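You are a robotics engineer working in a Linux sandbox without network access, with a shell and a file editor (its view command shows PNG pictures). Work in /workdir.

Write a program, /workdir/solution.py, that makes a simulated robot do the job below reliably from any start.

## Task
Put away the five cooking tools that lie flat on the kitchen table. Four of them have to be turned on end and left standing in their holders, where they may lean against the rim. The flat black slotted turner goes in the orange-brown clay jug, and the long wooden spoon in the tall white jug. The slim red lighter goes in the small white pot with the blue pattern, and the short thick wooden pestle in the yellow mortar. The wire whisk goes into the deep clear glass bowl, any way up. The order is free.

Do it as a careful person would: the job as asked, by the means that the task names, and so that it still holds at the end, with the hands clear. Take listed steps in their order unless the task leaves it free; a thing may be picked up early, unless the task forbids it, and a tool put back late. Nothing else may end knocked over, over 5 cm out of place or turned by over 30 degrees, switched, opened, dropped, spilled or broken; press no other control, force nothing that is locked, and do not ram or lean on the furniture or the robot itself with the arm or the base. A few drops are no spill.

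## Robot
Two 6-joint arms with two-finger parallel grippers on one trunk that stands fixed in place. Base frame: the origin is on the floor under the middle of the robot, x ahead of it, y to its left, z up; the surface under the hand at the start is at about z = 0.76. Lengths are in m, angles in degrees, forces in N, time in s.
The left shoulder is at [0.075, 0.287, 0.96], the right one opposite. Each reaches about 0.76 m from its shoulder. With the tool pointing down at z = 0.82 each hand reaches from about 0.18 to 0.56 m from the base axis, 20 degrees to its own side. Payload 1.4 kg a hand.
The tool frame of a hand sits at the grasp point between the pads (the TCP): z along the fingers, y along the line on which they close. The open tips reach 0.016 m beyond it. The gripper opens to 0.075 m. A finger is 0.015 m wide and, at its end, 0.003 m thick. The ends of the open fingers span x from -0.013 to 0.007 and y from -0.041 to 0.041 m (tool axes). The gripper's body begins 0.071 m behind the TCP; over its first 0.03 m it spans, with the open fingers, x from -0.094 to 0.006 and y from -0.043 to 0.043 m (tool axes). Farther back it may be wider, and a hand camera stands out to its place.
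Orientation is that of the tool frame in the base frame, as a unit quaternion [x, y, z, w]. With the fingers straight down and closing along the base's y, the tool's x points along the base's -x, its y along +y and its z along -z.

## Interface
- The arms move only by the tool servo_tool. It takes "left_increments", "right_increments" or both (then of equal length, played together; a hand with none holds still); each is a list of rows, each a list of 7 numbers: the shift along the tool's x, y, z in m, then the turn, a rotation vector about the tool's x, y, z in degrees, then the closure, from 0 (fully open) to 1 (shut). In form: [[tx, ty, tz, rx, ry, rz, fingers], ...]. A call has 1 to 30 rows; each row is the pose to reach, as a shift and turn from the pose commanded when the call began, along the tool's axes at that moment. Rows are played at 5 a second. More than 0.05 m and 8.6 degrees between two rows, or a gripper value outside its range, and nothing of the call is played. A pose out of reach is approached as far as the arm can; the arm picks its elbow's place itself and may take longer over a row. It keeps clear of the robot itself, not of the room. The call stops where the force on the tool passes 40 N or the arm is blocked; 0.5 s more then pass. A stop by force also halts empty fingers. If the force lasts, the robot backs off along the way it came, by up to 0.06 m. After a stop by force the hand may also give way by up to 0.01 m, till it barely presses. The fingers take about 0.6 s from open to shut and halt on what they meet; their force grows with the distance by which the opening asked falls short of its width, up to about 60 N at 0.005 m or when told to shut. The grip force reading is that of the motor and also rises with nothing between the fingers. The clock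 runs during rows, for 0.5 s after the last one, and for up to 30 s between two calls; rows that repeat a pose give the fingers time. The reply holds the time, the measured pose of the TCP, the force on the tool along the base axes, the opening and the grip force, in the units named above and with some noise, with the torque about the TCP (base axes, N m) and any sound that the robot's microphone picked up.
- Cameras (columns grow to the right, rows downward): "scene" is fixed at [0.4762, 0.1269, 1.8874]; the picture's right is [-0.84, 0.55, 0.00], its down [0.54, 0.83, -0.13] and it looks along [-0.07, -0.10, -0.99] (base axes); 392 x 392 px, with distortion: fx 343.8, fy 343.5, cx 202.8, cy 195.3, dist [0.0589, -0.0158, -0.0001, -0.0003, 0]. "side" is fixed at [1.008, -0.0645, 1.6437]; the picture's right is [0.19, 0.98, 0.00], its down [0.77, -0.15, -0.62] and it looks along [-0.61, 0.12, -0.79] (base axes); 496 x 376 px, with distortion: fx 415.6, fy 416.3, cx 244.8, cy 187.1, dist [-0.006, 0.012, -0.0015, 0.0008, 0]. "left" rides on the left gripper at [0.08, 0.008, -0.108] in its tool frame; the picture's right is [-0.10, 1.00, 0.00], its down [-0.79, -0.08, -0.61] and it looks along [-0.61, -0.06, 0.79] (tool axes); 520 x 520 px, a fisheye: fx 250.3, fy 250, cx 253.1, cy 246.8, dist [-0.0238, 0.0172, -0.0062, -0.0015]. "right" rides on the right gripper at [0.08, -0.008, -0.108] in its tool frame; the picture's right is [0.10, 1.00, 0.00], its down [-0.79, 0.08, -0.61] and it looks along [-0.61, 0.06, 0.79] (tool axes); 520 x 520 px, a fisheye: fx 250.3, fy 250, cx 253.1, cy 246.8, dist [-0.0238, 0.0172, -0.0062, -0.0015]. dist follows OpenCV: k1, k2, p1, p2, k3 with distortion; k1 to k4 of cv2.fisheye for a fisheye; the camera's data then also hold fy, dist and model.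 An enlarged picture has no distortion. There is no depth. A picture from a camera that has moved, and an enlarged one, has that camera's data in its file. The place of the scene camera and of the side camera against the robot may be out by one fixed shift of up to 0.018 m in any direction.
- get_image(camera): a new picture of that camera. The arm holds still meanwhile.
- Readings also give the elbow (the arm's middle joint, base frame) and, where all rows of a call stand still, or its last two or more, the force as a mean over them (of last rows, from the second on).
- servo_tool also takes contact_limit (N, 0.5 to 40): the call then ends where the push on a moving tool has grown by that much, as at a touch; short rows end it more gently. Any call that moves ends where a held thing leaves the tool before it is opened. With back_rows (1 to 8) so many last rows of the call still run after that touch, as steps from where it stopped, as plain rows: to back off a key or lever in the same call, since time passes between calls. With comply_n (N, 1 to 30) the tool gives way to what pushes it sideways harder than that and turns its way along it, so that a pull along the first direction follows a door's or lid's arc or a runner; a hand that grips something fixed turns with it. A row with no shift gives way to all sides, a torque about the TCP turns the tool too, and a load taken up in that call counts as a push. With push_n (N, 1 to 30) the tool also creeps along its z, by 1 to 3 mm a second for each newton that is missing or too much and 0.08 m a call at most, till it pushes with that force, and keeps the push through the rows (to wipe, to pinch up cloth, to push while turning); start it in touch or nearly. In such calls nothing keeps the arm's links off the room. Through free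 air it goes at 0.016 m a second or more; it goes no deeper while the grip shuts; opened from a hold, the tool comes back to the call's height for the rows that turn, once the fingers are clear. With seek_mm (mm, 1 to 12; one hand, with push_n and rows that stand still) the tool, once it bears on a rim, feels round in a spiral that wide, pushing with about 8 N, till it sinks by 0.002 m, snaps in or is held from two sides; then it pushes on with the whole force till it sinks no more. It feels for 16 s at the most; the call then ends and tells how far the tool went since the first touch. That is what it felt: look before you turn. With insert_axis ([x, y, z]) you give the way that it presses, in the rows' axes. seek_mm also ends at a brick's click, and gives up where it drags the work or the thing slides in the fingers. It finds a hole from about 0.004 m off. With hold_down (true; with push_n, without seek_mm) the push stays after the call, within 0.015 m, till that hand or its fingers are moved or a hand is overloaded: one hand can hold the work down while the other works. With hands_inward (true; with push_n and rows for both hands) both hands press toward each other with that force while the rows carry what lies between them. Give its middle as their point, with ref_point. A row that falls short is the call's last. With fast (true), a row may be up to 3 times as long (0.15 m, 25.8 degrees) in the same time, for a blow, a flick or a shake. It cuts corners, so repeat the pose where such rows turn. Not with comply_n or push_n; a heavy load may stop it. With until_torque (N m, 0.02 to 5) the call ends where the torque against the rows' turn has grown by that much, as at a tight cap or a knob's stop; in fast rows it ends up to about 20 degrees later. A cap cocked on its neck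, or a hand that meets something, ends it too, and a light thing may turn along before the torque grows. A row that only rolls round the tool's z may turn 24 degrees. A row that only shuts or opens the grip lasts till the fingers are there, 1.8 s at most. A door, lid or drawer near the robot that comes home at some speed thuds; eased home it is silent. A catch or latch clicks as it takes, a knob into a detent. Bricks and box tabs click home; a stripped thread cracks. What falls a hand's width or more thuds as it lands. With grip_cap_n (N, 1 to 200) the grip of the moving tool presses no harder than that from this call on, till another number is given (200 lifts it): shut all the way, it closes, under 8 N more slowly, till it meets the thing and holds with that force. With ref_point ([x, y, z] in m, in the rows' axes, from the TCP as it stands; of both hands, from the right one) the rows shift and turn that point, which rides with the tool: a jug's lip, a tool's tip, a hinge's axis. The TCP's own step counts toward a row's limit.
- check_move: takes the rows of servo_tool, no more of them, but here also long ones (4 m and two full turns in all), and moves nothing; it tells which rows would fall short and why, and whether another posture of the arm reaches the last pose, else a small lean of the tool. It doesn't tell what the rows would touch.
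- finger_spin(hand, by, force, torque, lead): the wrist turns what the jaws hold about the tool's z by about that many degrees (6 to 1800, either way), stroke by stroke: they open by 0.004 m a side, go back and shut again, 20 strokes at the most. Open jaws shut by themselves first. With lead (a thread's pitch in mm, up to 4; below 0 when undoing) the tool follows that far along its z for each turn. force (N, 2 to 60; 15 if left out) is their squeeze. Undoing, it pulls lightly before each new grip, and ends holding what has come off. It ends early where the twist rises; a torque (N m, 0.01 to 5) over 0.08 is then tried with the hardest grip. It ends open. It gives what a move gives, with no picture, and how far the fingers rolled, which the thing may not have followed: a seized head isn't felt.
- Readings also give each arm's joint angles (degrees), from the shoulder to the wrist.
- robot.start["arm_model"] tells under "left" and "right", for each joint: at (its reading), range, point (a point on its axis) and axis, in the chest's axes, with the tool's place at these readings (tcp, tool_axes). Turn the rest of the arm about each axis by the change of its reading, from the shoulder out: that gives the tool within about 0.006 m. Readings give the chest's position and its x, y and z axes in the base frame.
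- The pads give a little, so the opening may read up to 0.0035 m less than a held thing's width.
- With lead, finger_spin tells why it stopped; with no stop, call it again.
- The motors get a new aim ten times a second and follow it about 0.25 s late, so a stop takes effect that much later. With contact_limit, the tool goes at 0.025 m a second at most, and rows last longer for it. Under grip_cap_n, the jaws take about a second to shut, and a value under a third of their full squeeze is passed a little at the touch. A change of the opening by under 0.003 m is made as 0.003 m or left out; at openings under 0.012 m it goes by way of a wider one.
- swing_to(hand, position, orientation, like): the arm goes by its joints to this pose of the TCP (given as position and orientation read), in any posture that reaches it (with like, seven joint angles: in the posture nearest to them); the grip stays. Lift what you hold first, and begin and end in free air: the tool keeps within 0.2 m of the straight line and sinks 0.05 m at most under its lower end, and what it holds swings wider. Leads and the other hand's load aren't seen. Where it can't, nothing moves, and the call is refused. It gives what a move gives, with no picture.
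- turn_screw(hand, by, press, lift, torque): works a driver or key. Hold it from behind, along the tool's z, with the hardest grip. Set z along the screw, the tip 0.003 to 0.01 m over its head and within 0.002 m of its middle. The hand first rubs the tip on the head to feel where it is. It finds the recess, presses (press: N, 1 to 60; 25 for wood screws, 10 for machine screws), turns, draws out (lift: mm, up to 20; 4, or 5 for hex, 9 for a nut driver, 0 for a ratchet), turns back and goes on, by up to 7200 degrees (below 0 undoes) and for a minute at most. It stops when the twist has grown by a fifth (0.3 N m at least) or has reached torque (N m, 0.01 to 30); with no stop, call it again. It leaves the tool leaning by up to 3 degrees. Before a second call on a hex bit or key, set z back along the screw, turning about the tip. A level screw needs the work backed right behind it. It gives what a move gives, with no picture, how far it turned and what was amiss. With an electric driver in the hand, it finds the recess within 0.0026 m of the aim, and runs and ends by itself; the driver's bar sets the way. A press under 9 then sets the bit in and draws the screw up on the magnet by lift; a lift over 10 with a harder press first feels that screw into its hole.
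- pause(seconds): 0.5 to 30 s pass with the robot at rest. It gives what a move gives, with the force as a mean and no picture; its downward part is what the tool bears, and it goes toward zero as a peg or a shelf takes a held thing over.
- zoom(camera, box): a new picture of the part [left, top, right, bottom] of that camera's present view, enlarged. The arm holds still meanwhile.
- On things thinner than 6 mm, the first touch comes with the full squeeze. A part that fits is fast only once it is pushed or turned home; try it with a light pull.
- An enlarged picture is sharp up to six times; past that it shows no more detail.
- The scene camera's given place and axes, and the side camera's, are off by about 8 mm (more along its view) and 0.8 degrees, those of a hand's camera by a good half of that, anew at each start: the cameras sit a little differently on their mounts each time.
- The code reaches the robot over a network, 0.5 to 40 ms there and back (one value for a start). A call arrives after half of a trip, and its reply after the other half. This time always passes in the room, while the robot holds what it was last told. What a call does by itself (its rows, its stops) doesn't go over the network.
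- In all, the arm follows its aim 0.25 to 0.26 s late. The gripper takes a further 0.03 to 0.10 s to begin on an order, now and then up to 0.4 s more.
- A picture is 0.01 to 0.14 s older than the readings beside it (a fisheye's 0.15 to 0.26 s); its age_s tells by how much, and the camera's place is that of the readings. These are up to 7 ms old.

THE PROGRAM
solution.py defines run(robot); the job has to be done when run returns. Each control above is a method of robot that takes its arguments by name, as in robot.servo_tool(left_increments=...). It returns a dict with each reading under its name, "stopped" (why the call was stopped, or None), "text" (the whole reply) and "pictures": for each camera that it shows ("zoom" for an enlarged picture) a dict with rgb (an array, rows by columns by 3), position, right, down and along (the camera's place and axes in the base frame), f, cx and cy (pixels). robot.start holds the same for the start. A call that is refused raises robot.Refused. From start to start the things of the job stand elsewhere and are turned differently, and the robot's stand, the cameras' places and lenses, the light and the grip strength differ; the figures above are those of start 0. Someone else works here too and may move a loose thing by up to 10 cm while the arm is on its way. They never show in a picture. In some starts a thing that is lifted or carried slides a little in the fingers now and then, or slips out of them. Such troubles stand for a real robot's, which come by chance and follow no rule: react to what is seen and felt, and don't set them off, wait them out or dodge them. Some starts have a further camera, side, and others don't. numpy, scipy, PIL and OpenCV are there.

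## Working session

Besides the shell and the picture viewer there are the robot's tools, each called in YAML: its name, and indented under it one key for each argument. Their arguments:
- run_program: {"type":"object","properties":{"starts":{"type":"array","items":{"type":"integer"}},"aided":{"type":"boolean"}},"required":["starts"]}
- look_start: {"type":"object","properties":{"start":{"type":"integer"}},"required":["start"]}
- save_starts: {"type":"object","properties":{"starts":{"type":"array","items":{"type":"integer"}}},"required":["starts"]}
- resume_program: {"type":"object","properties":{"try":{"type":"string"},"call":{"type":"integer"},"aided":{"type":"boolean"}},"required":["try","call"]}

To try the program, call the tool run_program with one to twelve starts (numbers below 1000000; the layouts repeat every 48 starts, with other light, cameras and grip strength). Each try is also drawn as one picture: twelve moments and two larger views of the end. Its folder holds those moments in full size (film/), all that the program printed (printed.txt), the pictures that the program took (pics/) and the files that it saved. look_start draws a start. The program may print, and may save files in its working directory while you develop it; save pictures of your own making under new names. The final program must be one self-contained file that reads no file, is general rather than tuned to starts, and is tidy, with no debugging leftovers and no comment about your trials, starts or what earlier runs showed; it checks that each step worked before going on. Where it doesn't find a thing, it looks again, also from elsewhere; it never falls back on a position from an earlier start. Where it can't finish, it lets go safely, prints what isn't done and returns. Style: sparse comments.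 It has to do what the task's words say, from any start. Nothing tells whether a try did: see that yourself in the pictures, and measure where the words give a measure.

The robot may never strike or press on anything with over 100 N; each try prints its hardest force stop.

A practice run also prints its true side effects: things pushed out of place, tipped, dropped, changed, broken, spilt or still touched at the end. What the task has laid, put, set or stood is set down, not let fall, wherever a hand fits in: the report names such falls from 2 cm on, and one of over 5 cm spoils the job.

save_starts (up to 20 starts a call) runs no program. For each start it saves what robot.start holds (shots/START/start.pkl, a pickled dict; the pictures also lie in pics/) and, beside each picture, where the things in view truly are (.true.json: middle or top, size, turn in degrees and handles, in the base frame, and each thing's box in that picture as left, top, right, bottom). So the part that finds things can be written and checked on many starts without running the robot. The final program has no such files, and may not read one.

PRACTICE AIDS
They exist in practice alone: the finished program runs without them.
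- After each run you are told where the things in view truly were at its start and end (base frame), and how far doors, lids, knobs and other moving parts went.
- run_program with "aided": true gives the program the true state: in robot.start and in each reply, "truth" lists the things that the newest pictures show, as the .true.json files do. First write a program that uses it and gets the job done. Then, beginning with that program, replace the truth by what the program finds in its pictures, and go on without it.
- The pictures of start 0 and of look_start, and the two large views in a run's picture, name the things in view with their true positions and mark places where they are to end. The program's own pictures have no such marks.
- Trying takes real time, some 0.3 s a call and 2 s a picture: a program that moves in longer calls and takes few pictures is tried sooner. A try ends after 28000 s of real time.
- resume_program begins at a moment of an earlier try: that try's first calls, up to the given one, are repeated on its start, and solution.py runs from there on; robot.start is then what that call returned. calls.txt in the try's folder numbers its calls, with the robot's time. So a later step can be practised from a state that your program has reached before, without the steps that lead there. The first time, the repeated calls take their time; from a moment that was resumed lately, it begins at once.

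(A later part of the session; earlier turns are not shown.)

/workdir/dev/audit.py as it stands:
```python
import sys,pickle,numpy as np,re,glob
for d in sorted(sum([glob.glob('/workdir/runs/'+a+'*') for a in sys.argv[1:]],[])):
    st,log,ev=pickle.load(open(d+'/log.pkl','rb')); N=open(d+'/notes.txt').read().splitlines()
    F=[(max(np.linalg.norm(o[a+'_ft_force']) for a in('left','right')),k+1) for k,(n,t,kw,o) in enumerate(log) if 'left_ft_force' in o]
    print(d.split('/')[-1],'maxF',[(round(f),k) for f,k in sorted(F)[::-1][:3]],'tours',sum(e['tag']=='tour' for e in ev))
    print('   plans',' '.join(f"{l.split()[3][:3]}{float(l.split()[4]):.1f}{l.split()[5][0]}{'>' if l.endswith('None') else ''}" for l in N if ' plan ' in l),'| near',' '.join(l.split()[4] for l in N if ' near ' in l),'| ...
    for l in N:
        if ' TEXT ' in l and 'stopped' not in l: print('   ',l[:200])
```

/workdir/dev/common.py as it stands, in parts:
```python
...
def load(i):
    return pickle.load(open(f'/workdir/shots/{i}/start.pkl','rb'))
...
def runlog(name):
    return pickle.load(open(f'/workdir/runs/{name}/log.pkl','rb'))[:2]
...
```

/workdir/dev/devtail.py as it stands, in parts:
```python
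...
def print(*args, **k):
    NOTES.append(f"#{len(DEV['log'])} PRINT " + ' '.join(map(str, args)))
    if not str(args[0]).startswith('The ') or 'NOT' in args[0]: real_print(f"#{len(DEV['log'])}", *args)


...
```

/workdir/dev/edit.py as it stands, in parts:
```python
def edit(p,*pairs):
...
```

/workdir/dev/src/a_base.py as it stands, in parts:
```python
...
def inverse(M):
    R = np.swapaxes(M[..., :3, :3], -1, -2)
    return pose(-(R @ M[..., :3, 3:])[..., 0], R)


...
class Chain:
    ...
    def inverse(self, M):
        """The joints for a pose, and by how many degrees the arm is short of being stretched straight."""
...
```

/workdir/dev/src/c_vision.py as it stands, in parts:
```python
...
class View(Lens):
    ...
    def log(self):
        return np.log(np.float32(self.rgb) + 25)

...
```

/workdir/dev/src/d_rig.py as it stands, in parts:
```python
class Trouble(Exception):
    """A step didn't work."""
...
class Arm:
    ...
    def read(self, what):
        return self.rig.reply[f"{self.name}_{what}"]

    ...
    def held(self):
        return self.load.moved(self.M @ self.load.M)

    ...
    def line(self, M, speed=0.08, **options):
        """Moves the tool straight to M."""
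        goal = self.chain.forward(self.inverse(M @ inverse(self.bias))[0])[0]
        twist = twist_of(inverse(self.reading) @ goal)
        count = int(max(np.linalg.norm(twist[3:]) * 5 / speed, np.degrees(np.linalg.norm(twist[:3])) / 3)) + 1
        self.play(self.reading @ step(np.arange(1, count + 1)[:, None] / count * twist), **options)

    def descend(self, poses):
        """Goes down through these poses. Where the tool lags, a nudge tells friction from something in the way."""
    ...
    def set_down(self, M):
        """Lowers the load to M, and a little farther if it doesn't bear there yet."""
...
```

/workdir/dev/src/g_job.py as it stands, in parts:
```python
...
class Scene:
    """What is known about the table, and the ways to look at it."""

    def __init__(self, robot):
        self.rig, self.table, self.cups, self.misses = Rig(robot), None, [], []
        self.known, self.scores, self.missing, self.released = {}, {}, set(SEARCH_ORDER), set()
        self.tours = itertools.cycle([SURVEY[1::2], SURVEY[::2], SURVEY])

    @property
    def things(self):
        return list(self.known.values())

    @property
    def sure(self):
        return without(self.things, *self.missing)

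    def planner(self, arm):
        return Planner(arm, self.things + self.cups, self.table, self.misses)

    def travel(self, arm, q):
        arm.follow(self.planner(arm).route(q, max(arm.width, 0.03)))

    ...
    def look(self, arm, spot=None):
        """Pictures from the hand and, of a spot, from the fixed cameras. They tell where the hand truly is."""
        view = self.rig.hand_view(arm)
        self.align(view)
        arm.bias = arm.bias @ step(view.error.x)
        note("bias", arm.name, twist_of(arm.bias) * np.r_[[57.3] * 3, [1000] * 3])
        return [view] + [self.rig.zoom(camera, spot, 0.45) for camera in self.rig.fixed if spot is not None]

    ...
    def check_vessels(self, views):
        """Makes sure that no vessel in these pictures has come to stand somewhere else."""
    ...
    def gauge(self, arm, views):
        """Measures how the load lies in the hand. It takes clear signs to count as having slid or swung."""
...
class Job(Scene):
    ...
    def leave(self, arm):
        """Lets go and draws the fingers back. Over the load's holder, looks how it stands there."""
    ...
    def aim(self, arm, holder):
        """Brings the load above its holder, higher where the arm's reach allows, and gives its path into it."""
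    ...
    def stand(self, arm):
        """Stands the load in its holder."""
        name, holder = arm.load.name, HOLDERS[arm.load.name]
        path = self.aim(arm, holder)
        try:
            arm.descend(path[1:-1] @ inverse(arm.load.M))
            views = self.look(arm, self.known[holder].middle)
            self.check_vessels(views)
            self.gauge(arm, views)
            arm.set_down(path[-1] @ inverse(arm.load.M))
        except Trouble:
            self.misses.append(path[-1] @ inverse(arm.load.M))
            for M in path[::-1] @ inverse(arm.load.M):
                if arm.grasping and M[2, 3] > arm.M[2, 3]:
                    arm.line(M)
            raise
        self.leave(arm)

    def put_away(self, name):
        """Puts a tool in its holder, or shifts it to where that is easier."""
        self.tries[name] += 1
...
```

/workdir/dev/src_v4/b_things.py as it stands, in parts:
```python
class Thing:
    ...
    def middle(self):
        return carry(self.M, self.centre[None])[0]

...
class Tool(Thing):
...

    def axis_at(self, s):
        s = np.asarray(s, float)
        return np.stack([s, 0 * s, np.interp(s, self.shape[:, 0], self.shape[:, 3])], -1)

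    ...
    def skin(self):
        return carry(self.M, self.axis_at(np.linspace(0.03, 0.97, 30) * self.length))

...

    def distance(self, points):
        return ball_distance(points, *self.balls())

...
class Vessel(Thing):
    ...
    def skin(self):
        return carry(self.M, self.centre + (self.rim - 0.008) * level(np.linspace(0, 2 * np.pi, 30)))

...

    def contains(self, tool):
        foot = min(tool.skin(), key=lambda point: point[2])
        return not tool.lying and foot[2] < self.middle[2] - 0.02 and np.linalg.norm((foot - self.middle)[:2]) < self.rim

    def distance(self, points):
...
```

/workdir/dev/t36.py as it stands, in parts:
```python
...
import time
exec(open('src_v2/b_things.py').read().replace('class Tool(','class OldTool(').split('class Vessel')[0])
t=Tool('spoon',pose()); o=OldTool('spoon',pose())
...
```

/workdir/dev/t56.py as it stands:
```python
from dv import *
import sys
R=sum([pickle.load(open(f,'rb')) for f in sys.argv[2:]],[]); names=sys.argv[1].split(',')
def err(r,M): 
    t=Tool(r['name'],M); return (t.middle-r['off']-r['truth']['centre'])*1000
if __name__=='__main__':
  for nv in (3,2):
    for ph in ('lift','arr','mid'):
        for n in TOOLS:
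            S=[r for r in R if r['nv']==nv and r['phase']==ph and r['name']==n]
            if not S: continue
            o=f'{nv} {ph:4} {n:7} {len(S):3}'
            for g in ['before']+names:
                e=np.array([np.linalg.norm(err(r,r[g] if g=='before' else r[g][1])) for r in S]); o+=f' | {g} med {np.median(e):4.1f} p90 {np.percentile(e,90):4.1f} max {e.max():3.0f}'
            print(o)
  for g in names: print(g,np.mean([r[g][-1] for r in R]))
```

```bash
cd /workdir/dev; cat > t57.py <<'E'
import sys; sys.argv=['','full','/tmp/g1.pkl','/tmp/g2.pkl']
from t56 import *
R=[r for r in R if np.isfinite(r['off']).all()]
def choose(r,floor=0,a=1.2,b=0.02,c=1.4,d=0.12,stop=0.2):
    sc=[]
    for j,(sw,m,pv,M) in enumerate(r['full'][2]):
        s=m[0]; sc.append(s/c-d if sw else s/a-b if j else max(s,floor))
        if j and max(sc)>stop: break
    return int(np.argmax(sc))
E=lambda r,j: np.linalg.norm(err(r,r['full'][2][j][3]))
if __name__=='__main__':
  for r in R:
    j=choose(r); D=r['full'][2]; e0,e1=E(r,0),E(r,j)
    if abs(e1-e0)>8 or e1>20:
        b=int(np.argmin([E(r,k) for k in range(len(D))]))
        print(r['nv'],r['run'][9:],r['k'],r['name'][:3],r['phase'],f'firm {D[0][1][0]:.2f} e{e0:.0f} | pick {j} {D[j][1][0]:.2f} e{e1:.0f}',' '.join('%.2f/%d'%p for p in D[j][2]),f'| best {b} {D[b][1][0]:.2f} e{E(r,b):.0f}')
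  for kw in ({},dict(floor=0.15),dict(floor=0.18),dict(floor=0.2),dict(floor=0.23,stop=0.24)):
    for nv in (3,2):
        e=np.array([E(r,choose(r,**kw)) for r in R if r['nv']==nv]); print(kw,nv,len(e),e.mean().round(2),[(e>x).sum() for x in(12,16,20,30)])
E
python3 t57.py
```

```text
2 24 318 spo lift firm 0.35 e3 | pick 1 0.49 e14 0.37/57 0.41/81 | best 0 0.35 e3
2 3030 352 spo lift firm 0.38 e3 | pick 1 0.48 e18 0.40/70 0.36/88 | best 0 0.38 e3
2 3030 358 spo arr firm 0.14 e12 | pick 1 0.19 e38 0.23/74 0.13/113 | best 2 0.34 e6
2 344 275 spo lift firm 0.38 e8 | pick 1 0.52 e18 0.40/49 0.48/75 | best 0 0.38 e8
2 4062 270 spo lift firm 0.31 e6 | pick 1 0.42 e17 0.31/53 0.29/71 | best 0 0.31 e6
2 397 269 tur mid firm 0.13 e5 | pick 1 0.18 e14 -0.03/14 0.18/44 | best 3 0.17 e3
2 398 229 spo arr firm 0.28 e6 | pick 1 0.42 e17 0.47/53 0.33/128 | best 4 0.10 e4
2 401 68 pes lift firm 0.25 e25 | pick 0 0.25 e25 0.18/20 0.23/73 | best 7 0.14 e14
2 401 72 pes arr firm -0.01 e24 | pick 4 0.20 e48 0.00/56 0.20/124 | best 7 0.01 e18
2 401 76 pes arr firm -0.07 e54 | pick 1 0.13 e73 -0.07/100 0.15/141 | best 3 0.26 e7
2 401 80 pes arr firm 0.01 e71 | pick 7 0.20 e28 0.05/16 0.19/61 | best 11 -0.00 e15
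2 401 88 pes arr firm 0.15 e23 | pick 0 0.15 e23 -0.11/51 0.19/104 | best 5 0.18 e10
2 401 279 lig mid firm 0.22 e23 | pick 0 0.22 e23 0.40/74 0.08/116 | best 6 0.20 e3
2 401 363 spo mid firm 0.14 e4 | pick 1 0.25 e23 0.22/30 0.20/73 | best 0 0.14 e4
2 403 212 spo mid firm 0.23 e5 | pick 1 0.36 e31 0.23/31 0.35/51 | best 2 0.19 e5
2 405 225 spo arr firm 0.16 e15 | pick 1 0.25 e28 0.28/65 0.13/113 | best 2 0.26 e12
2 405 229 spo arr firm 0.18 e30 | pick 0 0.18 e30 0.24/66 0.08/107 | best 4 0.31 e11
2 405 237 spo mid firm 0.09 e24 | pick 5 0.32 e23 0.30/34 0.22/68 | best 10 0.15 e7
2 295 79 pes arr firm -0.04 e63 | pick 6 0.48 e12 0.35/85 0.43/114 | best 12 0.43 e9
3 295 79 pes arr firm -0.08 e58 | pick 10 0.40 e7 0.36/88 0.12/115 0.47/138 | best 12 0.38 e6
2 295 85 pes mid firm 0.11 e34 | pick 6 0.37 e7 0.22/49 0.23/25 | best 6 0.37 e7
3 295 85 pes mid firm 0.05 e31 | pick 4 0.45 e5 0.15/46 0.09/18 0.49/116 | best 4 0.45 e5
2 295 387 spo lift firm 0.35 e6 | pick 1 0.47 e15 0.38/54 0.42/79 | best 0 0.35 e6
2 322 327 tur lift firm 0.31 e7 | pick 1 0.53 e20 0.23/33 0.53/99 | best 0 0.31 e7
2 337 231 spo arr firm 0.31 e13 | pick 1 0.43 e4 0.36/48 0.39/102 | best 1 0.43 e4
2 346 247 lig lift firm 0.09 e72 | pick 1 0.17 e46 0.19/104 0.01/44 | best 13 0.25 e34
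3 346 247 lig lift firm 0.11 e74 | pick 1 0.20 e46 0.14/100 0.01/41 0.18/125 | best 13 0.04 e32
2 346 252 lig lift firm 0.21 e44 | pick 0 0.21 e44 0.14/96 0.18/50 | best 13 0.24 e9
3 346 252 lig lift firm 0.30 e42 | pick 0 0.30 e42 0.12/93 0.24/48 0.27/131 | best 11 0.17 e8
2 364 79 pes arr firm 0.05 e6 | pick 1 0.18 e16 -0.09/16 0.28/64 | best 0 0.05 e6
{} 3 353 5.23 [np.int64(9), np.int64(3), np.int64(2), np.int64(2)]
{} 2 489 6.95 [np.int64(50), np.int64(28), np.int64(15), np.int64(7)]
{'floor': 0.15} 3 353 5.31 [np.int64(9), np.int64(3), np.int64(2), np.int64(2)]
{'floor': 0.15} 2 489 6.97 [np.int64(48), np.int64(27), np.int64(16), np.int64(7)]
{'floor': 0.18} 3 353 5.46 [np.int64(10), np.int64(4), np.int64(3), np.int64(3)]
{'floor': 0.18} 2 489 6.95 [np.int64(46), np.int64(26), np.int64(16), np.int64(7)]
{'floor': 0.2} 3 353 5.46 [np.int64(10), np.int64(4), np.int64(3), np.int64(3)]
{'floor': 0.2} 2 489 6.87 [np.int64(44), np.int64(23), np.int64(14), np.int64(7)]
{'floor': 0.23, 'stop': 0.24} 3 353 5.53 [np.int64(11), np.int64(5), np.int64(4), np.int64(4)]
{'floor': 0.23, 'stop': 0.24} 2 489 6.98 [np.int64(45), np.int64(24), np.int64(15), np.int64(8)]
```

```bash
cd /workdir/dev; cat > slips.py <<'E'
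from common import *
import sys
np.set_printoptions(precision=2,suppress=True,linewidth=200)
for d in sorted(sum([glob.glob('/workdir/runs/'+a+'*') for a in sys.argv[1:]],[])):
    run=d.split('/')[-1]
    try: st,log=runlog(run)
    except Exception: continue
    N=open(d+'/notes.txt').read().splitlines() if glob.glob(d+'/notes.txt') else []
    for k,(n,t,kw,o) in enumerate(log):
        if o.get('stopped') and 'left the tool' in o['stopped']:
            h=[x[:-11] for x in kw if x.endswith('increments')][0]
            j=max(j for j in range(k) if log[j][0]=='servo_tool' and log[j][2].get(h+'_increments',[[0]*7])[-1][6]==1 and log[j-1][2].get(h+'_increments',[[0]*7])[-1][6]<1 and log[j-1][0]=='servo_tool')
            prev=[l for l in N if int(l.split()[0][1:])<=k and ' plan ' in l]
            R=Rot.from_quat(o[h+'_orientation']).as_matrix()
            moving=sum(len(log[i][2].get(h+'_increments',[])) for i in range(j+1,k))
            print(run[9:],k+1,prev[-1].split()[3] if prev else '','calls since grip',k-j,'rows before',moving,o['stopped'][11:17],'of',len(kw[h+'_increments']),'t since',round(o['time_s']-log[j][3]['time_s'],1),'from',np.array(log[j][3][h+'_position']),'at',np.array(o[h+'_position']),'z',R[2,2].round(2))
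E
python3 slips.py 009 010 011 012 018 019
```

```text
204 618 spoon calls since grip 1 rows before 0 row 4  of 4 t since 2.1 from [ 0.49 -0.3   0.78] at [ 0.49 -0.3   0.82] z -0.97
282 343 lighter calls since grip 6 rows before 4 row 8  of 30 t since 7.2 from [ 0.55 -0.02  0.78] at [ 0.47 -0.01  0.85] z -0.94
295 191 whisk calls since grip 1 rows before 0 row 4  of 4 t since 1.7 from [0.48 0.36 0.79] at [0.47 0.35 0.83] z -0.93
331 336 turner calls since grip 6 rows before 4 row 5  of 26 t since 6.7 from [0.37 0.15 0.78] at [0.44 0.07 0.88] z -0.9
337 278 turner calls since grip 6 rows before 4 row 6  of 30 t since 6.1 from [0.43 0.21 0.77] at [0.47 0.18 0.85] z -0.97
344 441 turner calls since grip 1 rows before 0 row 4  of 4 t since 1.7 from [0.37 0.14 0.78] at [0.37 0.14 0.82] z -1.0
364 303 spoon calls since grip 6 rows before 4 row 19 of 30 t since 7.8 from [ 0.46 -0.21  0.78] at [ 0.48 -0.12  1.  ] z -0.79
24 366 turner calls since grip 1 rows before 0 row 4  of 4 t since 1.3 from [0.31 0.12 0.78] at [0.3  0.12 0.83] z -1.0
344 121 whisk calls since grip 1 rows before 0 row 4  of 4 t since 1.9 from [0.47 0.07 0.78] at [0.47 0.08 0.83] z -0.95
40 283 spoon calls since grip 1 rows before 0 row 4  of 4 t since 1.5 from [ 0.45 -0.27  0.78] at [ 0.45 -0.27  0.82] z -1.0
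42 70 pestle calls since grip 1 rows before 0 row 4  of 4 t since 1.5 from [ 0.36 -0.31  0.79] at [ 0.36 -0.31  0.84] z -0.86
42 416 turner calls since grip 6 rows before 4 row 9  of 26 t since 7.0 from [0.39 0.19 0.78] at [0.49 0.17 0.95] z -0.81
406 249 turner calls since grip 5 rows before 4 row 10 of 30 t since 7.0 from [0.37 0.2  0.78] at [0.4  0.14 0.92] z -0.91
```

```bash
cd /workdir/dev; python3 - <<'E'
from edit import edit
edit('b_things.py',('''    def axis_at(self, s):
''','''    @property
    def foot(self):
        return min(self.skin(), key=lambda point: point[2])

    def axis_at(self, s):
'''),
(('    def contains(self, tool):','    def distance(self, points):\n        own'),'''    def surrounds(self, point):
        return np.linalg.norm((point - self.middle)[:2]) < self.rim

    def contains(self, tool):
        return not tool.lying and tool.foot[2] < self.middle[2] - 0.02 and self.surrounds(tool.foot)

'''))
edit('g_job.py',(('        path = self.aim(arm, holder)\n','        self.leave(arm)\n\n    def put_away'),'''        path = self.aim(arm, holder)
        poses = path @ inverse(arm.load.M)
        try:
            arm.descend(poses[1:-1])
            views = self.look(arm, self.known[holder].middle)
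            self.check_vessels(views)
            self.gauge(arm, views)
            if not self.known[holder].surrounds(arm.held.foot):
                raise Trouble(f"the {name} has missed the {holder}")
            arm.set_down(path[-1] @ inverse(arm.load.M))
        except Trouble:
            self.misses.append(poses[-1])
            for M in [*poses[::-1], path[0] @ inverse(arm.load.M)]:
                if arm.grasping and M[2, 3] > arm.M[2, 3]:
                    arm.line(M)
            raise
'''))
E
python3 build.py; cat > ends.py <<'E'
# judges end states from aided logs
from common import *
import sys
H={'pestle':'mortar_goal','lighter':'lighter pot_goal','wooden spoon':'milk jug_goal','turner':'clay jug_goal','whisk':'glass bowl'}
for d in sorted(sum([glob.glob('/workdir/runs/'+a+'*') for a in sys.argv[1:]],[])):
    st,log=runlog(d.split('/')[-1]); T={}
    for n,t,kw,o in log:
        for t in o.get('truth') or []: T[t['name']+('' if 'centre' in t else '_goal')]=t
    print(d.split('/')[-1],' '.join(f"{n[-7:]} {np.hypot(*(np.array(T[n]['centre'][:2])-T[h].get('top',T[h].get('centre'))[:2]))*1000:.0f}/{T[n]['centre'][2]}" for n,h in H.items()),'tilt',T['pestle']['tilt'],T['lighter']['tilt'])
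E
```

```text
1753 lines
```

run_program:
  starts: [433,434,438,440,441,443,447,448]
  aided: true

```text
start 433: the program ran to its end; ended at 491 s after 383 calls; force stops 0; side effects: none; picture: runs/020_start433/film.png
truly, at the start (base frame, m): pestle middle [0.466, -0.302, 0.783], turned -84.0 degrees; mortar top [0.738, -0.263, 0.774], turned 12.0 degrees; turner middle [0.43, 0.174, 0.77], turned 95.0 degrees; clay jug top [0.717, 0.108, 0.765], turned 6.0 degrees; wooden spoon middle [0.453, -0.18, 0.77], turned -91.0 degrees; milk jug top [0.698, -0.067, 0.765], turned -37.0 degrees; lighter middle [0.595, 0.017, 0.766], turned 0.0 degrees; lighter pot top [0.545, -0.118, 0.765], turned -103.0 degrees; whisk middle [0.539, 0.266, 0.787], turned 90.0 degrees; glass bowl middle [0.688, 0.385, 0.796], turned 8.0 degrees; blue and white pot middle [0.545, -0.118, 0.808], turned -103.0 degrees
truly, at the end (base frame, m): pestle middle [0.749, -0.309, 0.857], turned 73.0 degrees; mortar top [0.738, -0.263, 0.774], turned 12.0 degrees; turner middle [0.755, 0.082, 0.908], turned -35.0 degrees; wooden spoon middle [0.718, -0.05, 0.904], turned 48.0 degrees; milk jug top [0.698, -0.067, 0.765], turned -37.0 degrees; lighter middle [0.539, -0.118, 0.823], turned -92.0 degrees; lighter pot top [0.545, -0.118, 0.765], turned -103.0 degrees; whisk middle [0.684, 0.46, 0.844], turned 88.0 degrees; glass bowl middle [0.688, 0.385, 0.796], turned 8.0 degrees

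start 434: the program ran to its end; ended at 493 s after 377 calls; force stops 0; side effects: none; picture: runs/020_start434/film.png
truly, at the start (base frame, m): pestle middle [0.366, -0.352, 0.783], turned -84.0 degrees; mortar top [0.605, -0.304, 0.774], turned 143.0 degrees; turner middle [0.33, 0.13, 0.77], turned -90.0 degrees; clay jug top [0.61, 0.04, 0.765], turned -90.0 degrees; wooden spoon middle [0.353, -0.23, 0.77], turned -91.0 degrees; milk jug top [0.647, -0.148, 0.765], turned -180.0 degrees; lighter middle [0.495, -0.033, 0.766], turned 0.0 degrees; lighter pot top [0.437, -0.151, 0.765], turned -1.0 degrees; whisk middle [0.425, 0.234, 0.787], turned 89.0 degrees; glass bowl middle [0.663, 0.323, 0.796], turned -166.0 degrees; blue and white pot middle [0.437, -0.151, 0.808], turned -1.0 degrees; clay jug middle [0.626, 0.04, 0.843], turned -90.0 degrees; mug middle [0.57, -0.592, 0.806], turned -130.0 degrees; water glass middle [0.59, -0.45, 0.808], turned -90.0 degrees
truly, at the end (base frame, m): pestle middle [0.582, -0.345, 0.855], turned 39.0 degrees; mortar top [0.605, -0.304, 0.774], turned 143.0 degrees; turner middle [0.642, 0.008, 0.908], turned -48.0 degrees; clay jug top [0.61, 0.04, 0.765], turned -90.0 degrees; wooden spoon middle [0.665, -0.13, 0.903], turned 45.0 degrees; lighter middle [0.455, -0.164, 0.83], turned 55.0 degrees; lighter pot top [0.437, -0.151, 0.765], turned -1.0 degrees; whisk middle [0.695, 0.397, 0.84], turned 84.0 degrees; glass bowl middle [0.663, 0.323, 0.796], turned -166.0 degrees

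start 438: the program ran to its end; ended at 603 s after 475 calls; force stops 0; side effects: none; picture: runs/020_start438/film.png
truly, at the start (base frame, m): pestle middle [0.307, -0.28, 0.783], turned -95.0 degrees; mortar top [0.554, -0.302, 0.774], turned -106.0 degrees; turner middle [0.306, 0.227, 0.77], turned 86.0 degrees; clay jug top [0.61, 0.04, 0.765], turned -90.0 degrees; wooden spoon middle [0.316, -0.158, 0.77], turned -102.0 degrees; milk jug top [0.6, -0.115, 0.765], turned -60.0 degrees; lighter middle [0.495, -0.033, 0.766], turned 0.0 degrees; lighter pot top [0.42, -0.101, 0.765], turned -2.0 degrees; whisk middle [0.471, 0.22, 0.787], turned -81.0 degrees; glass bowl middle [0.659, 0.296, 0.796], turned 98.0 degrees; blue and white pot middle [0.42, -0.101, 0.808], turned -2.0 degrees; mortar middle [0.554, -0.302, 0.804], turned -106.0 degrees; milk jug middle [0.606, -0.126, 0.835], turned -60.0 degrees; clay jug middle [0.626, 0.04, 0.843], turned -90.0 degrees
truly, at the end (base frame, m): pestle middle [0.586, -0.338, 0.858], turned 155.0 degrees; mortar top [0.554, -0.302, 0.774], turned -106.0 degrees; turner middle [0.608, -0.006, 0.908], turned -94.0 degrees; wooden spoon middle [0.626, -0.112, 0.903], turned 2.0 degrees; milk jug top [0.6, -0.115, 0.765], turned -60.0 degrees; lighter middle [0.441, -0.106, 0.83], turned 70.0 degrees; lighter pot top [0.42, -0.101, 0.765], turned -2.0 degrees; whisk middle [0.71, 0.242, 0.845], turned -45.0 degrees; glass bowl middle [0.659, 0.296, 0.796], turned 98.0 degrees
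#261 Trying again: the lighter isn't under the fingers

start 440: the program ran to its end; ended at 498 s after 381 calls; force stops 0; side effects: none; picture: runs/020_start440/film.png
truly, at the start (base frame, m): pestle middle [0.416, -0.352, 0.783], turned -84.0 degrees; mortar top [0.607, -0.292, 0.774], turned 94.0 degrees; turner middle [0.374, 0.173, 0.77], turned -92.0 degrees; clay jug top [0.66, 0.04, 0.765], turned -90.0 degrees; wooden spoon middle [0.403, -0.23, 0.77], turned -91.0 degrees; milk jug top [0.655, -0.133, 0.765], turned 15.0 degrees; lighter middle [0.545, -0.033, 0.766], turned 0.0 degrees; lighter pot top [0.536, -0.157, 0.765], turned 3.0 degrees; whisk middle [0.476, 0.112, 0.787], turned 83.0 degrees; glass bowl middle [0.639, 0.223, 0.796], turned 179.0 degrees; blue and white pot middle [0.536, -0.157, 0.808], turned 3.0 degrees; clay jug middle [0.676, 0.04, 0.843], turned -90.0 degrees
truly, at the end (base frame, m): pestle middle [0.588, -0.334, 0.853], turned 40.0 degrees; mortar top [0.607, -0.292, 0.774], turned 94.0 degrees; turner middle [0.702, 0.021, 0.908], turned -33.0 degrees; clay jug top [0.66, 0.04, 0.765], turned -90.0 degrees; wooden spoon middle [0.68, -0.144, 0.904], turned -5.0 degrees; milk jug top [0.655, -0.133, 0.765], turned 15.0 degrees; lighter middle [0.555, -0.165, 0.83], turned 55.0 degrees; whisk middle [0.671, 0.296, 0.839], turned 80.0 degrees; glass bowl middle [0.639, 0.223, 0.796], turned 179.0 degrees

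start 441: the program ran to its end; ended at 398 s after 311 calls; force stops 0; side effects: none; picture: runs/020_start441/film.png
truly, at the start (base frame, m): pestle middle [0.579, -0.184, 0.783], turned 9.0 degrees; mortar top [0.701, -0.249, 0.774], turned -83.0 degrees; turner middle [0.43, 0.18, 0.77], turned -90.0 degrees; clay jug top [0.685, 0.082, 0.765], turned -2.0 degrees; wooden spoon middle [0.458, -0.21, 0.77], turned 5.0 degrees; milk jug top [0.7, -0.056, 0.765], turned -18.0 degrees; lighter middle [0.595, 0.017, 0.766], turned 0.0 degrees; lighter pot top [0.494, -0.055, 0.765], turned 151.0 degrees; whisk middle [0.53, 0.25, 0.787], turned -90.0 degrees; glass bowl middle [0.691, 0.369, 0.796], turned 105.0 degrees; blue and white pot middle [0.494, -0.055, 0.808], turned 151.0 degrees; clay jug middle [0.686, 0.098, 0.843], turned -2.0 degrees
truly, at the end (base frame, m): pestle middle [0.73, -0.287, 0.856], turned 102.0 degrees; mortar top [0.701, -0.249, 0.774], turned -83.0 degrees; turner middle [0.73, 0.076, 0.908], turned -9.0 degrees; clay jug top [0.685, 0.082, 0.765], turned -2.0 degrees; wooden spoon middle [0.716, -0.034, 0.903], turned 53.0 degrees; milk jug top [0.7, -0.056, 0.765], turned -18.0 degrees; lighter middle [0.514, -0.06, 0.829], turned 78.0 degrees; whisk middle [0.753, 0.327, 0.846], turned -32.0 degrees; glass bowl middle [0.691, 0.369, 0.796], turned 105.0 degrees

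start 443: the program ran to its end; ended at 490 s after 358 calls; force stops 0; side effects: none; picture: runs/020_start443/film.png
truly, at the start (base frame, m): pestle middle [0.416, -0.252, 0.783], turned -84.0 degrees; mortar top [0.659, -0.219, 0.774], turned 98.0 degrees; turner middle [0.38, 0.23, 0.77], turned -90.0 degrees; clay jug top [0.66, 0.14, 0.765], turned -90.0 degrees; wooden spoon middle [0.403, -0.13, 0.77], turned -91.0 degrees; milk jug top [0.646, -0.013, 0.765], turned 19.0 degrees; lighter middle [0.545, 0.067, 0.766], turned 0.0 degrees; lighter pot top [0.482, -0.07, 0.765], turned -97.0 degrees; whisk middle [0.478, 0.321, 0.787], turned 96.0 degrees; glass bowl middle [0.703, 0.385, 0.796], turned 178.0 degrees; blue and white pot middle [0.482, -0.07, 0.808], turned -97.0 degrees; clay jug middle [0.676, 0.14, 0.843], turned -90.0 degrees; milk jug middle [0.658, -0.009, 0.835], turned 19.0 degrees
truly, at the end (base frame, m): pestle middle [0.638, -0.178, 0.856], turned -162.0 degrees; mortar top [0.659, -0.219, 0.774], turned 98.0 degrees; turner middle [0.694, 0.11, 0.908], turned -43.0 degrees; wooden spoon middle [0.672, -0.013, 0.904], turned -1.0 degrees; milk jug top [0.646, -0.013, 0.765], turned 19.0 degrees; lighter middle [0.498, -0.082, 0.829], turned -126.0 degrees; lighter pot top [0.482, -0.07, 0.765], turned -97.0 degrees; whisk middle [0.726, 0.458, 0.843], turned 84.0 degrees; glass bowl middle [0.703, 0.385, 0.796], turned 178.0 degrees

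start 447: the program ran to its end; ended at 676 s after 499 calls; force stops 0; side effects: none; picture: runs/020_start447/film.png
truly, at the start (base frame, m): pestle middle [0.366, -0.302, 0.783], turned -84.0 degrees; mortar top [0.607, -0.257, 0.774], turned 65.0 degrees; turner middle [0.289, 0.183, 0.77], turned 88.0 degrees; clay jug top [0.61, 0.09, 0.765], turned -90.0 degrees; wooden spoon middle [0.353, -0.18, 0.77], turned -91.0 degrees; milk jug top [0.657, -0.105, 0.765], turned 89.0 degrees; lighter middle [0.495, 0.017, 0.766], turned 0.0 degrees; lighter pot top [0.459, -0.154, 0.765], turned 79.0 degrees; whisk middle [0.398, 0.168, 0.787], turned 100.0 degrees; glass bowl middle [0.579, 0.292, 0.796], turned 85.0 degrees; blue and white pot middle [0.459, -0.154, 0.808], turned 79.0 degrees; mortar middle [0.607, -0.257, 0.804], turned 65.0 degrees; clay jug middle [0.626, 0.09, 0.843], turned -90.0 degrees; milk jug middle [0.657, -0.093, 0.835], turned 89.0 degrees; water glass middle [0.59, -0.4, 0.808], turned -90.0 degrees
truly, at the end (base frame, m): pestle middle [0.588, -0.214, 0.857], turned -156.0 degrees; mortar top [0.607, -0.257, 0.774], turned 65.0 degrees; turner middle [0.647, 0.116, 0.909], turned 42.0 degrees; clay jug top [0.61, 0.09, 0.765], turned -90.0 degrees; wooden spoon middle [0.678, -0.12, 0.904], turned -35.0 degrees; milk jug top [0.657, -0.105, 0.765], turned 89.0 degrees; lighter middle [0.464, -0.175, 0.83], turned 6.0 degrees; lighter pot top [0.459, -0.154, 0.765], turned 79.0 degrees; whisk middle [0.53, 0.348, 0.846], turned 134.0 degrees; glass bowl middle [0.579, 0.292, 0.796], turned 85.0 degrees
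#148 Trying again: the left arm stopped: stopped in row 8 (left hand): the held thing left the tool; the commanded pose is now the measured one
#196 Trying again: the left arm stopped: stopped in row 4 (left hand): the held thing left the tool; the commanded pose is now the measured one

start 448: the program ran to its end; ended at 494 s after 382 calls; force stops 0; side effects: none; picture: runs/020_start448/film.png
truly, at the start (base frame, m): pestle middle [0.416, -0.302, 0.783], turned -84.0 degrees; mortar top [0.594, -0.275, 0.774], turned 91.0 degrees; turner middle [0.368, 0.172, 0.77], turned -100.0 degrees; clay jug top [0.66, 0.09, 0.765], turned -90.0 degrees; wooden spoon middle [0.403, -0.18, 0.77], turned -91.0 degrees; milk jug top [0.732, -0.097, 0.765], turned -118.0 degrees; lighter middle [0.545, 0.017, 0.766], turned 0.0 degrees; lighter pot top [0.548, -0.13, 0.765], turned -128.0 degrees; whisk middle [0.504, 0.282, 0.787], turned 95.0 degrees; glass bowl middle [0.709, 0.354, 0.796], turned 169.0 degrees; blue and white pot middle [0.548, -0.13, 0.808], turned -128.0 degrees; clay jug middle [0.676, 0.09, 0.843], turned -90.0 degrees; mortar middle [0.594, -0.275, 0.804], turned 91.0 degrees
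truly, at the end (base frame, m): pestle middle [0.57, -0.235, 0.854], turned -166.0 degrees; mortar top [0.594, -0.275, 0.774], turned 91.0 degrees; turner middle [0.692, 0.058, 0.908], turned -42.0 degrees; clay jug top [0.66, 0.09, 0.765], turned -90.0 degrees; wooden spoon middle [0.759, -0.102, 0.903], turned -6.0 degrees; lighter middle [0.56, -0.147, 0.83], turned 37.0 degrees; lighter pot top [0.548, -0.13, 0.765], turned -128.0 degrees; whisk middle [0.739, 0.431, 0.841], turned 88.0 degrees; glass bowl middle [0.709, 0.354, 0.796], turned 169.0 degrees
```

```bash
cd /workdir/dev; ls; wc -l src/*.py; cat build.py; python3 audit.py 020_ 2>&1 | head -120
```

```text
X.pkl
audit.py
build.py
cal.pkl
cat.py
common.py
devtail.py
dv.py
e1.py
e2.py
e3.py
edit.py
ends.py
ev.py
explib.py
forces.py
gauges.py
kin.py
models.py
nn.sh
noside.py
rp.py
slips.py
src
src_v0
src_v1
src_v2
src_v3
src_v4
t1.py
t10.py
t11.py
t12.py
t13.py
t14.py
t15.py
t16.py
t17.py
t18.py
t19.py
t2.py
t20.py
t21.py
t22.py
t23.py
t24.py
t25.py
t26.py
t27.py
t28.py
t29.py
t3.py
t30.py
t31.py
t32.py
t33.py
t34.py
t35.py
t36.py
t37.py
t38.py
t39.py
t4.py
t40.py
t41.py
t42.py
t43.py
t44.py
t45.py
t46.py
t47.py
t48.py
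t49.py
t5.py
t50.py
t51.py
t52.py
t53.py
t54.py
t55.py
t56.py
t57.py
t6.py
t7.py
t8.py
t9.py
vis.py
x1.py
  260 src/a_base.py
  216 src/b_things.py
  337 src/c_vision.py
  192 src/d_rig.py
   81 src/e_survey.py
  216 src/f_plan.py
  363 src/g_job.py
 1665 total
import glob,sys,re
s=''.join(open(f).read() for f in sorted(glob.glob('/workdir/dev/src/*.py')))
if 'final' in sys.argv:
    s=''.join(l for l in s.splitlines(True) if not re.match(r'\s*(note|snapshot)\(',l))
else:
    s+=open('/workdir/dev/devtail.py').read()
    for f in sys.argv[1:]: s+=open(f).read()
compile(s,'solution.py','exec')
open('/workdir/solution.py','w').write(s); print(len(s.splitlines()),'lines')
020_start433 maxF [(17, 358), (14, 226), (14, 145)] tours 1
   plans pes4.9r> pes0.1r whi1.6l lig13.8l spo0.5r tur0.9l | near 0.261 0.370 0.447 | left 0.379 0.218 0.490 0.394 0.295 | nudge #302:14.638
020_start434 maxF [(15, 147), (15, 349), (13, 350)] tours 1
   plans pes2.5r whi0.3l lig7.2l> lig0.8l spo0.2r tur0.0l | near 0.400 0.376 0.521 0.505 | left 0.350 0.322 0.227 0.335 0.201 | nudge 
020_start438 maxF [(16, 424), (12, 368), (12, 425)] tours 2
   plans pes4.5r> pes0.0r whi0.1l lig8.0r> lig1.1r lig1.4r spo0.5r tur0.2l | near 0.416 0.421 -0.032 0.539 0.508 | left 0.350 0.427 0.373 0.400 0.225 | nudge 
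020_start440 maxF [(16, 298), (14, 181), (12, 346)] tours 1
   plans pes2.7r whi0.4l lig10.2l> lig0.8l spo0.3r tur0.4l | near 0.368 0.428 0.513 0.473 | left 0.300 0.451 0.353 0.297 0.207 | nudge #355:13.745
020_start441 maxF [(16, 132), (16, 164), (15, 139)] tours 0
   plans pes6.4r whi1.1l lig12.8r spo0.2r tur0.9l | near 0.333 0.548 0.391 | left 0.443 0.411 0.421 0.453 0.310 | nudge 
020_start443 maxF [(14, 308), (14, 258), (11, 249)] tours 2
   plans pes2.2r whi0.9l lig6.1l spo0.5r tur0.2l | near 0.372 0.508 0.477 | left 0.202 0.343 0.439 0.358 0.187 | nudge 
020_start447 maxF [(12, 471), (12, 465), (12, 41)] tours 3
   plans pes3.3r whi0.2l whi6.4l whi3.4l lig5.2l> lig1.1l spo0.1r tur0.0l | near 0.357 0.348 0.345 0.387 0.540 0.525 | left 0.167 0.393 0.382 0.256 0.300 | nudge 
020_start448 maxF [(13, 156), (13, 167), (13, 354)] tours 1
   plans pes2.1r whi1.5l lig8.0l> lig0.8l spo0.6r tur0.3l | near 0.361 0.438 0.486 0.448 | left 0.244 0.408 0.367 0.291 0.181 | nudge #356:15.276
```

```bash
cd /workdir/dev; python3 ends.py 020_ 2>&1 | head -60; ls /workdir; ls /workdir/tries 2>/dev/null | tail -20
```

```text
020_start433 pestle 47/0.857 lighter 6/0.823 n spoon 26/0.904 turner 46/0.908 whisk 75/0.844 tilt 30 148
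020_start434 pestle 47/0.855 lighter 22/0.83 n spoon 25/0.903 turner 45/0.908 whisk 81/0.84 tilt 32 16
020_start438 pestle 48/0.858 lighter 22/0.83 n spoon 26/0.903 turner 46/0.908 whisk 74/0.845 tilt 27 17
020_start440 pestle 46/0.853 lighter 21/0.83 n spoon 27/0.904 turner 46/0.908 whisk 80/0.839 tilt 36 17
020_start441 pestle 48/0.856 lighter 21/0.829 n spoon 27/0.903 turner 45/0.908 whisk 75/0.846 tilt 31 20
020_start443 pestle 46/0.856 lighter 20/0.829 n spoon 26/0.904 turner 45/0.908 whisk 77/0.843 tilt 30 164
020_start447 pestle 47/0.857 lighter 22/0.83 n spoon 26/0.904 turner 45/0.909 whisk 74/0.846 tilt 30 18
020_start448 pestle 47/0.854 lighter 21/0.83 n spoon 27/0.903 turner 45/0.908 whisk 83/0.841 tilt 35 18
dev
pics
runs
shots
solution.py
start0
view
```

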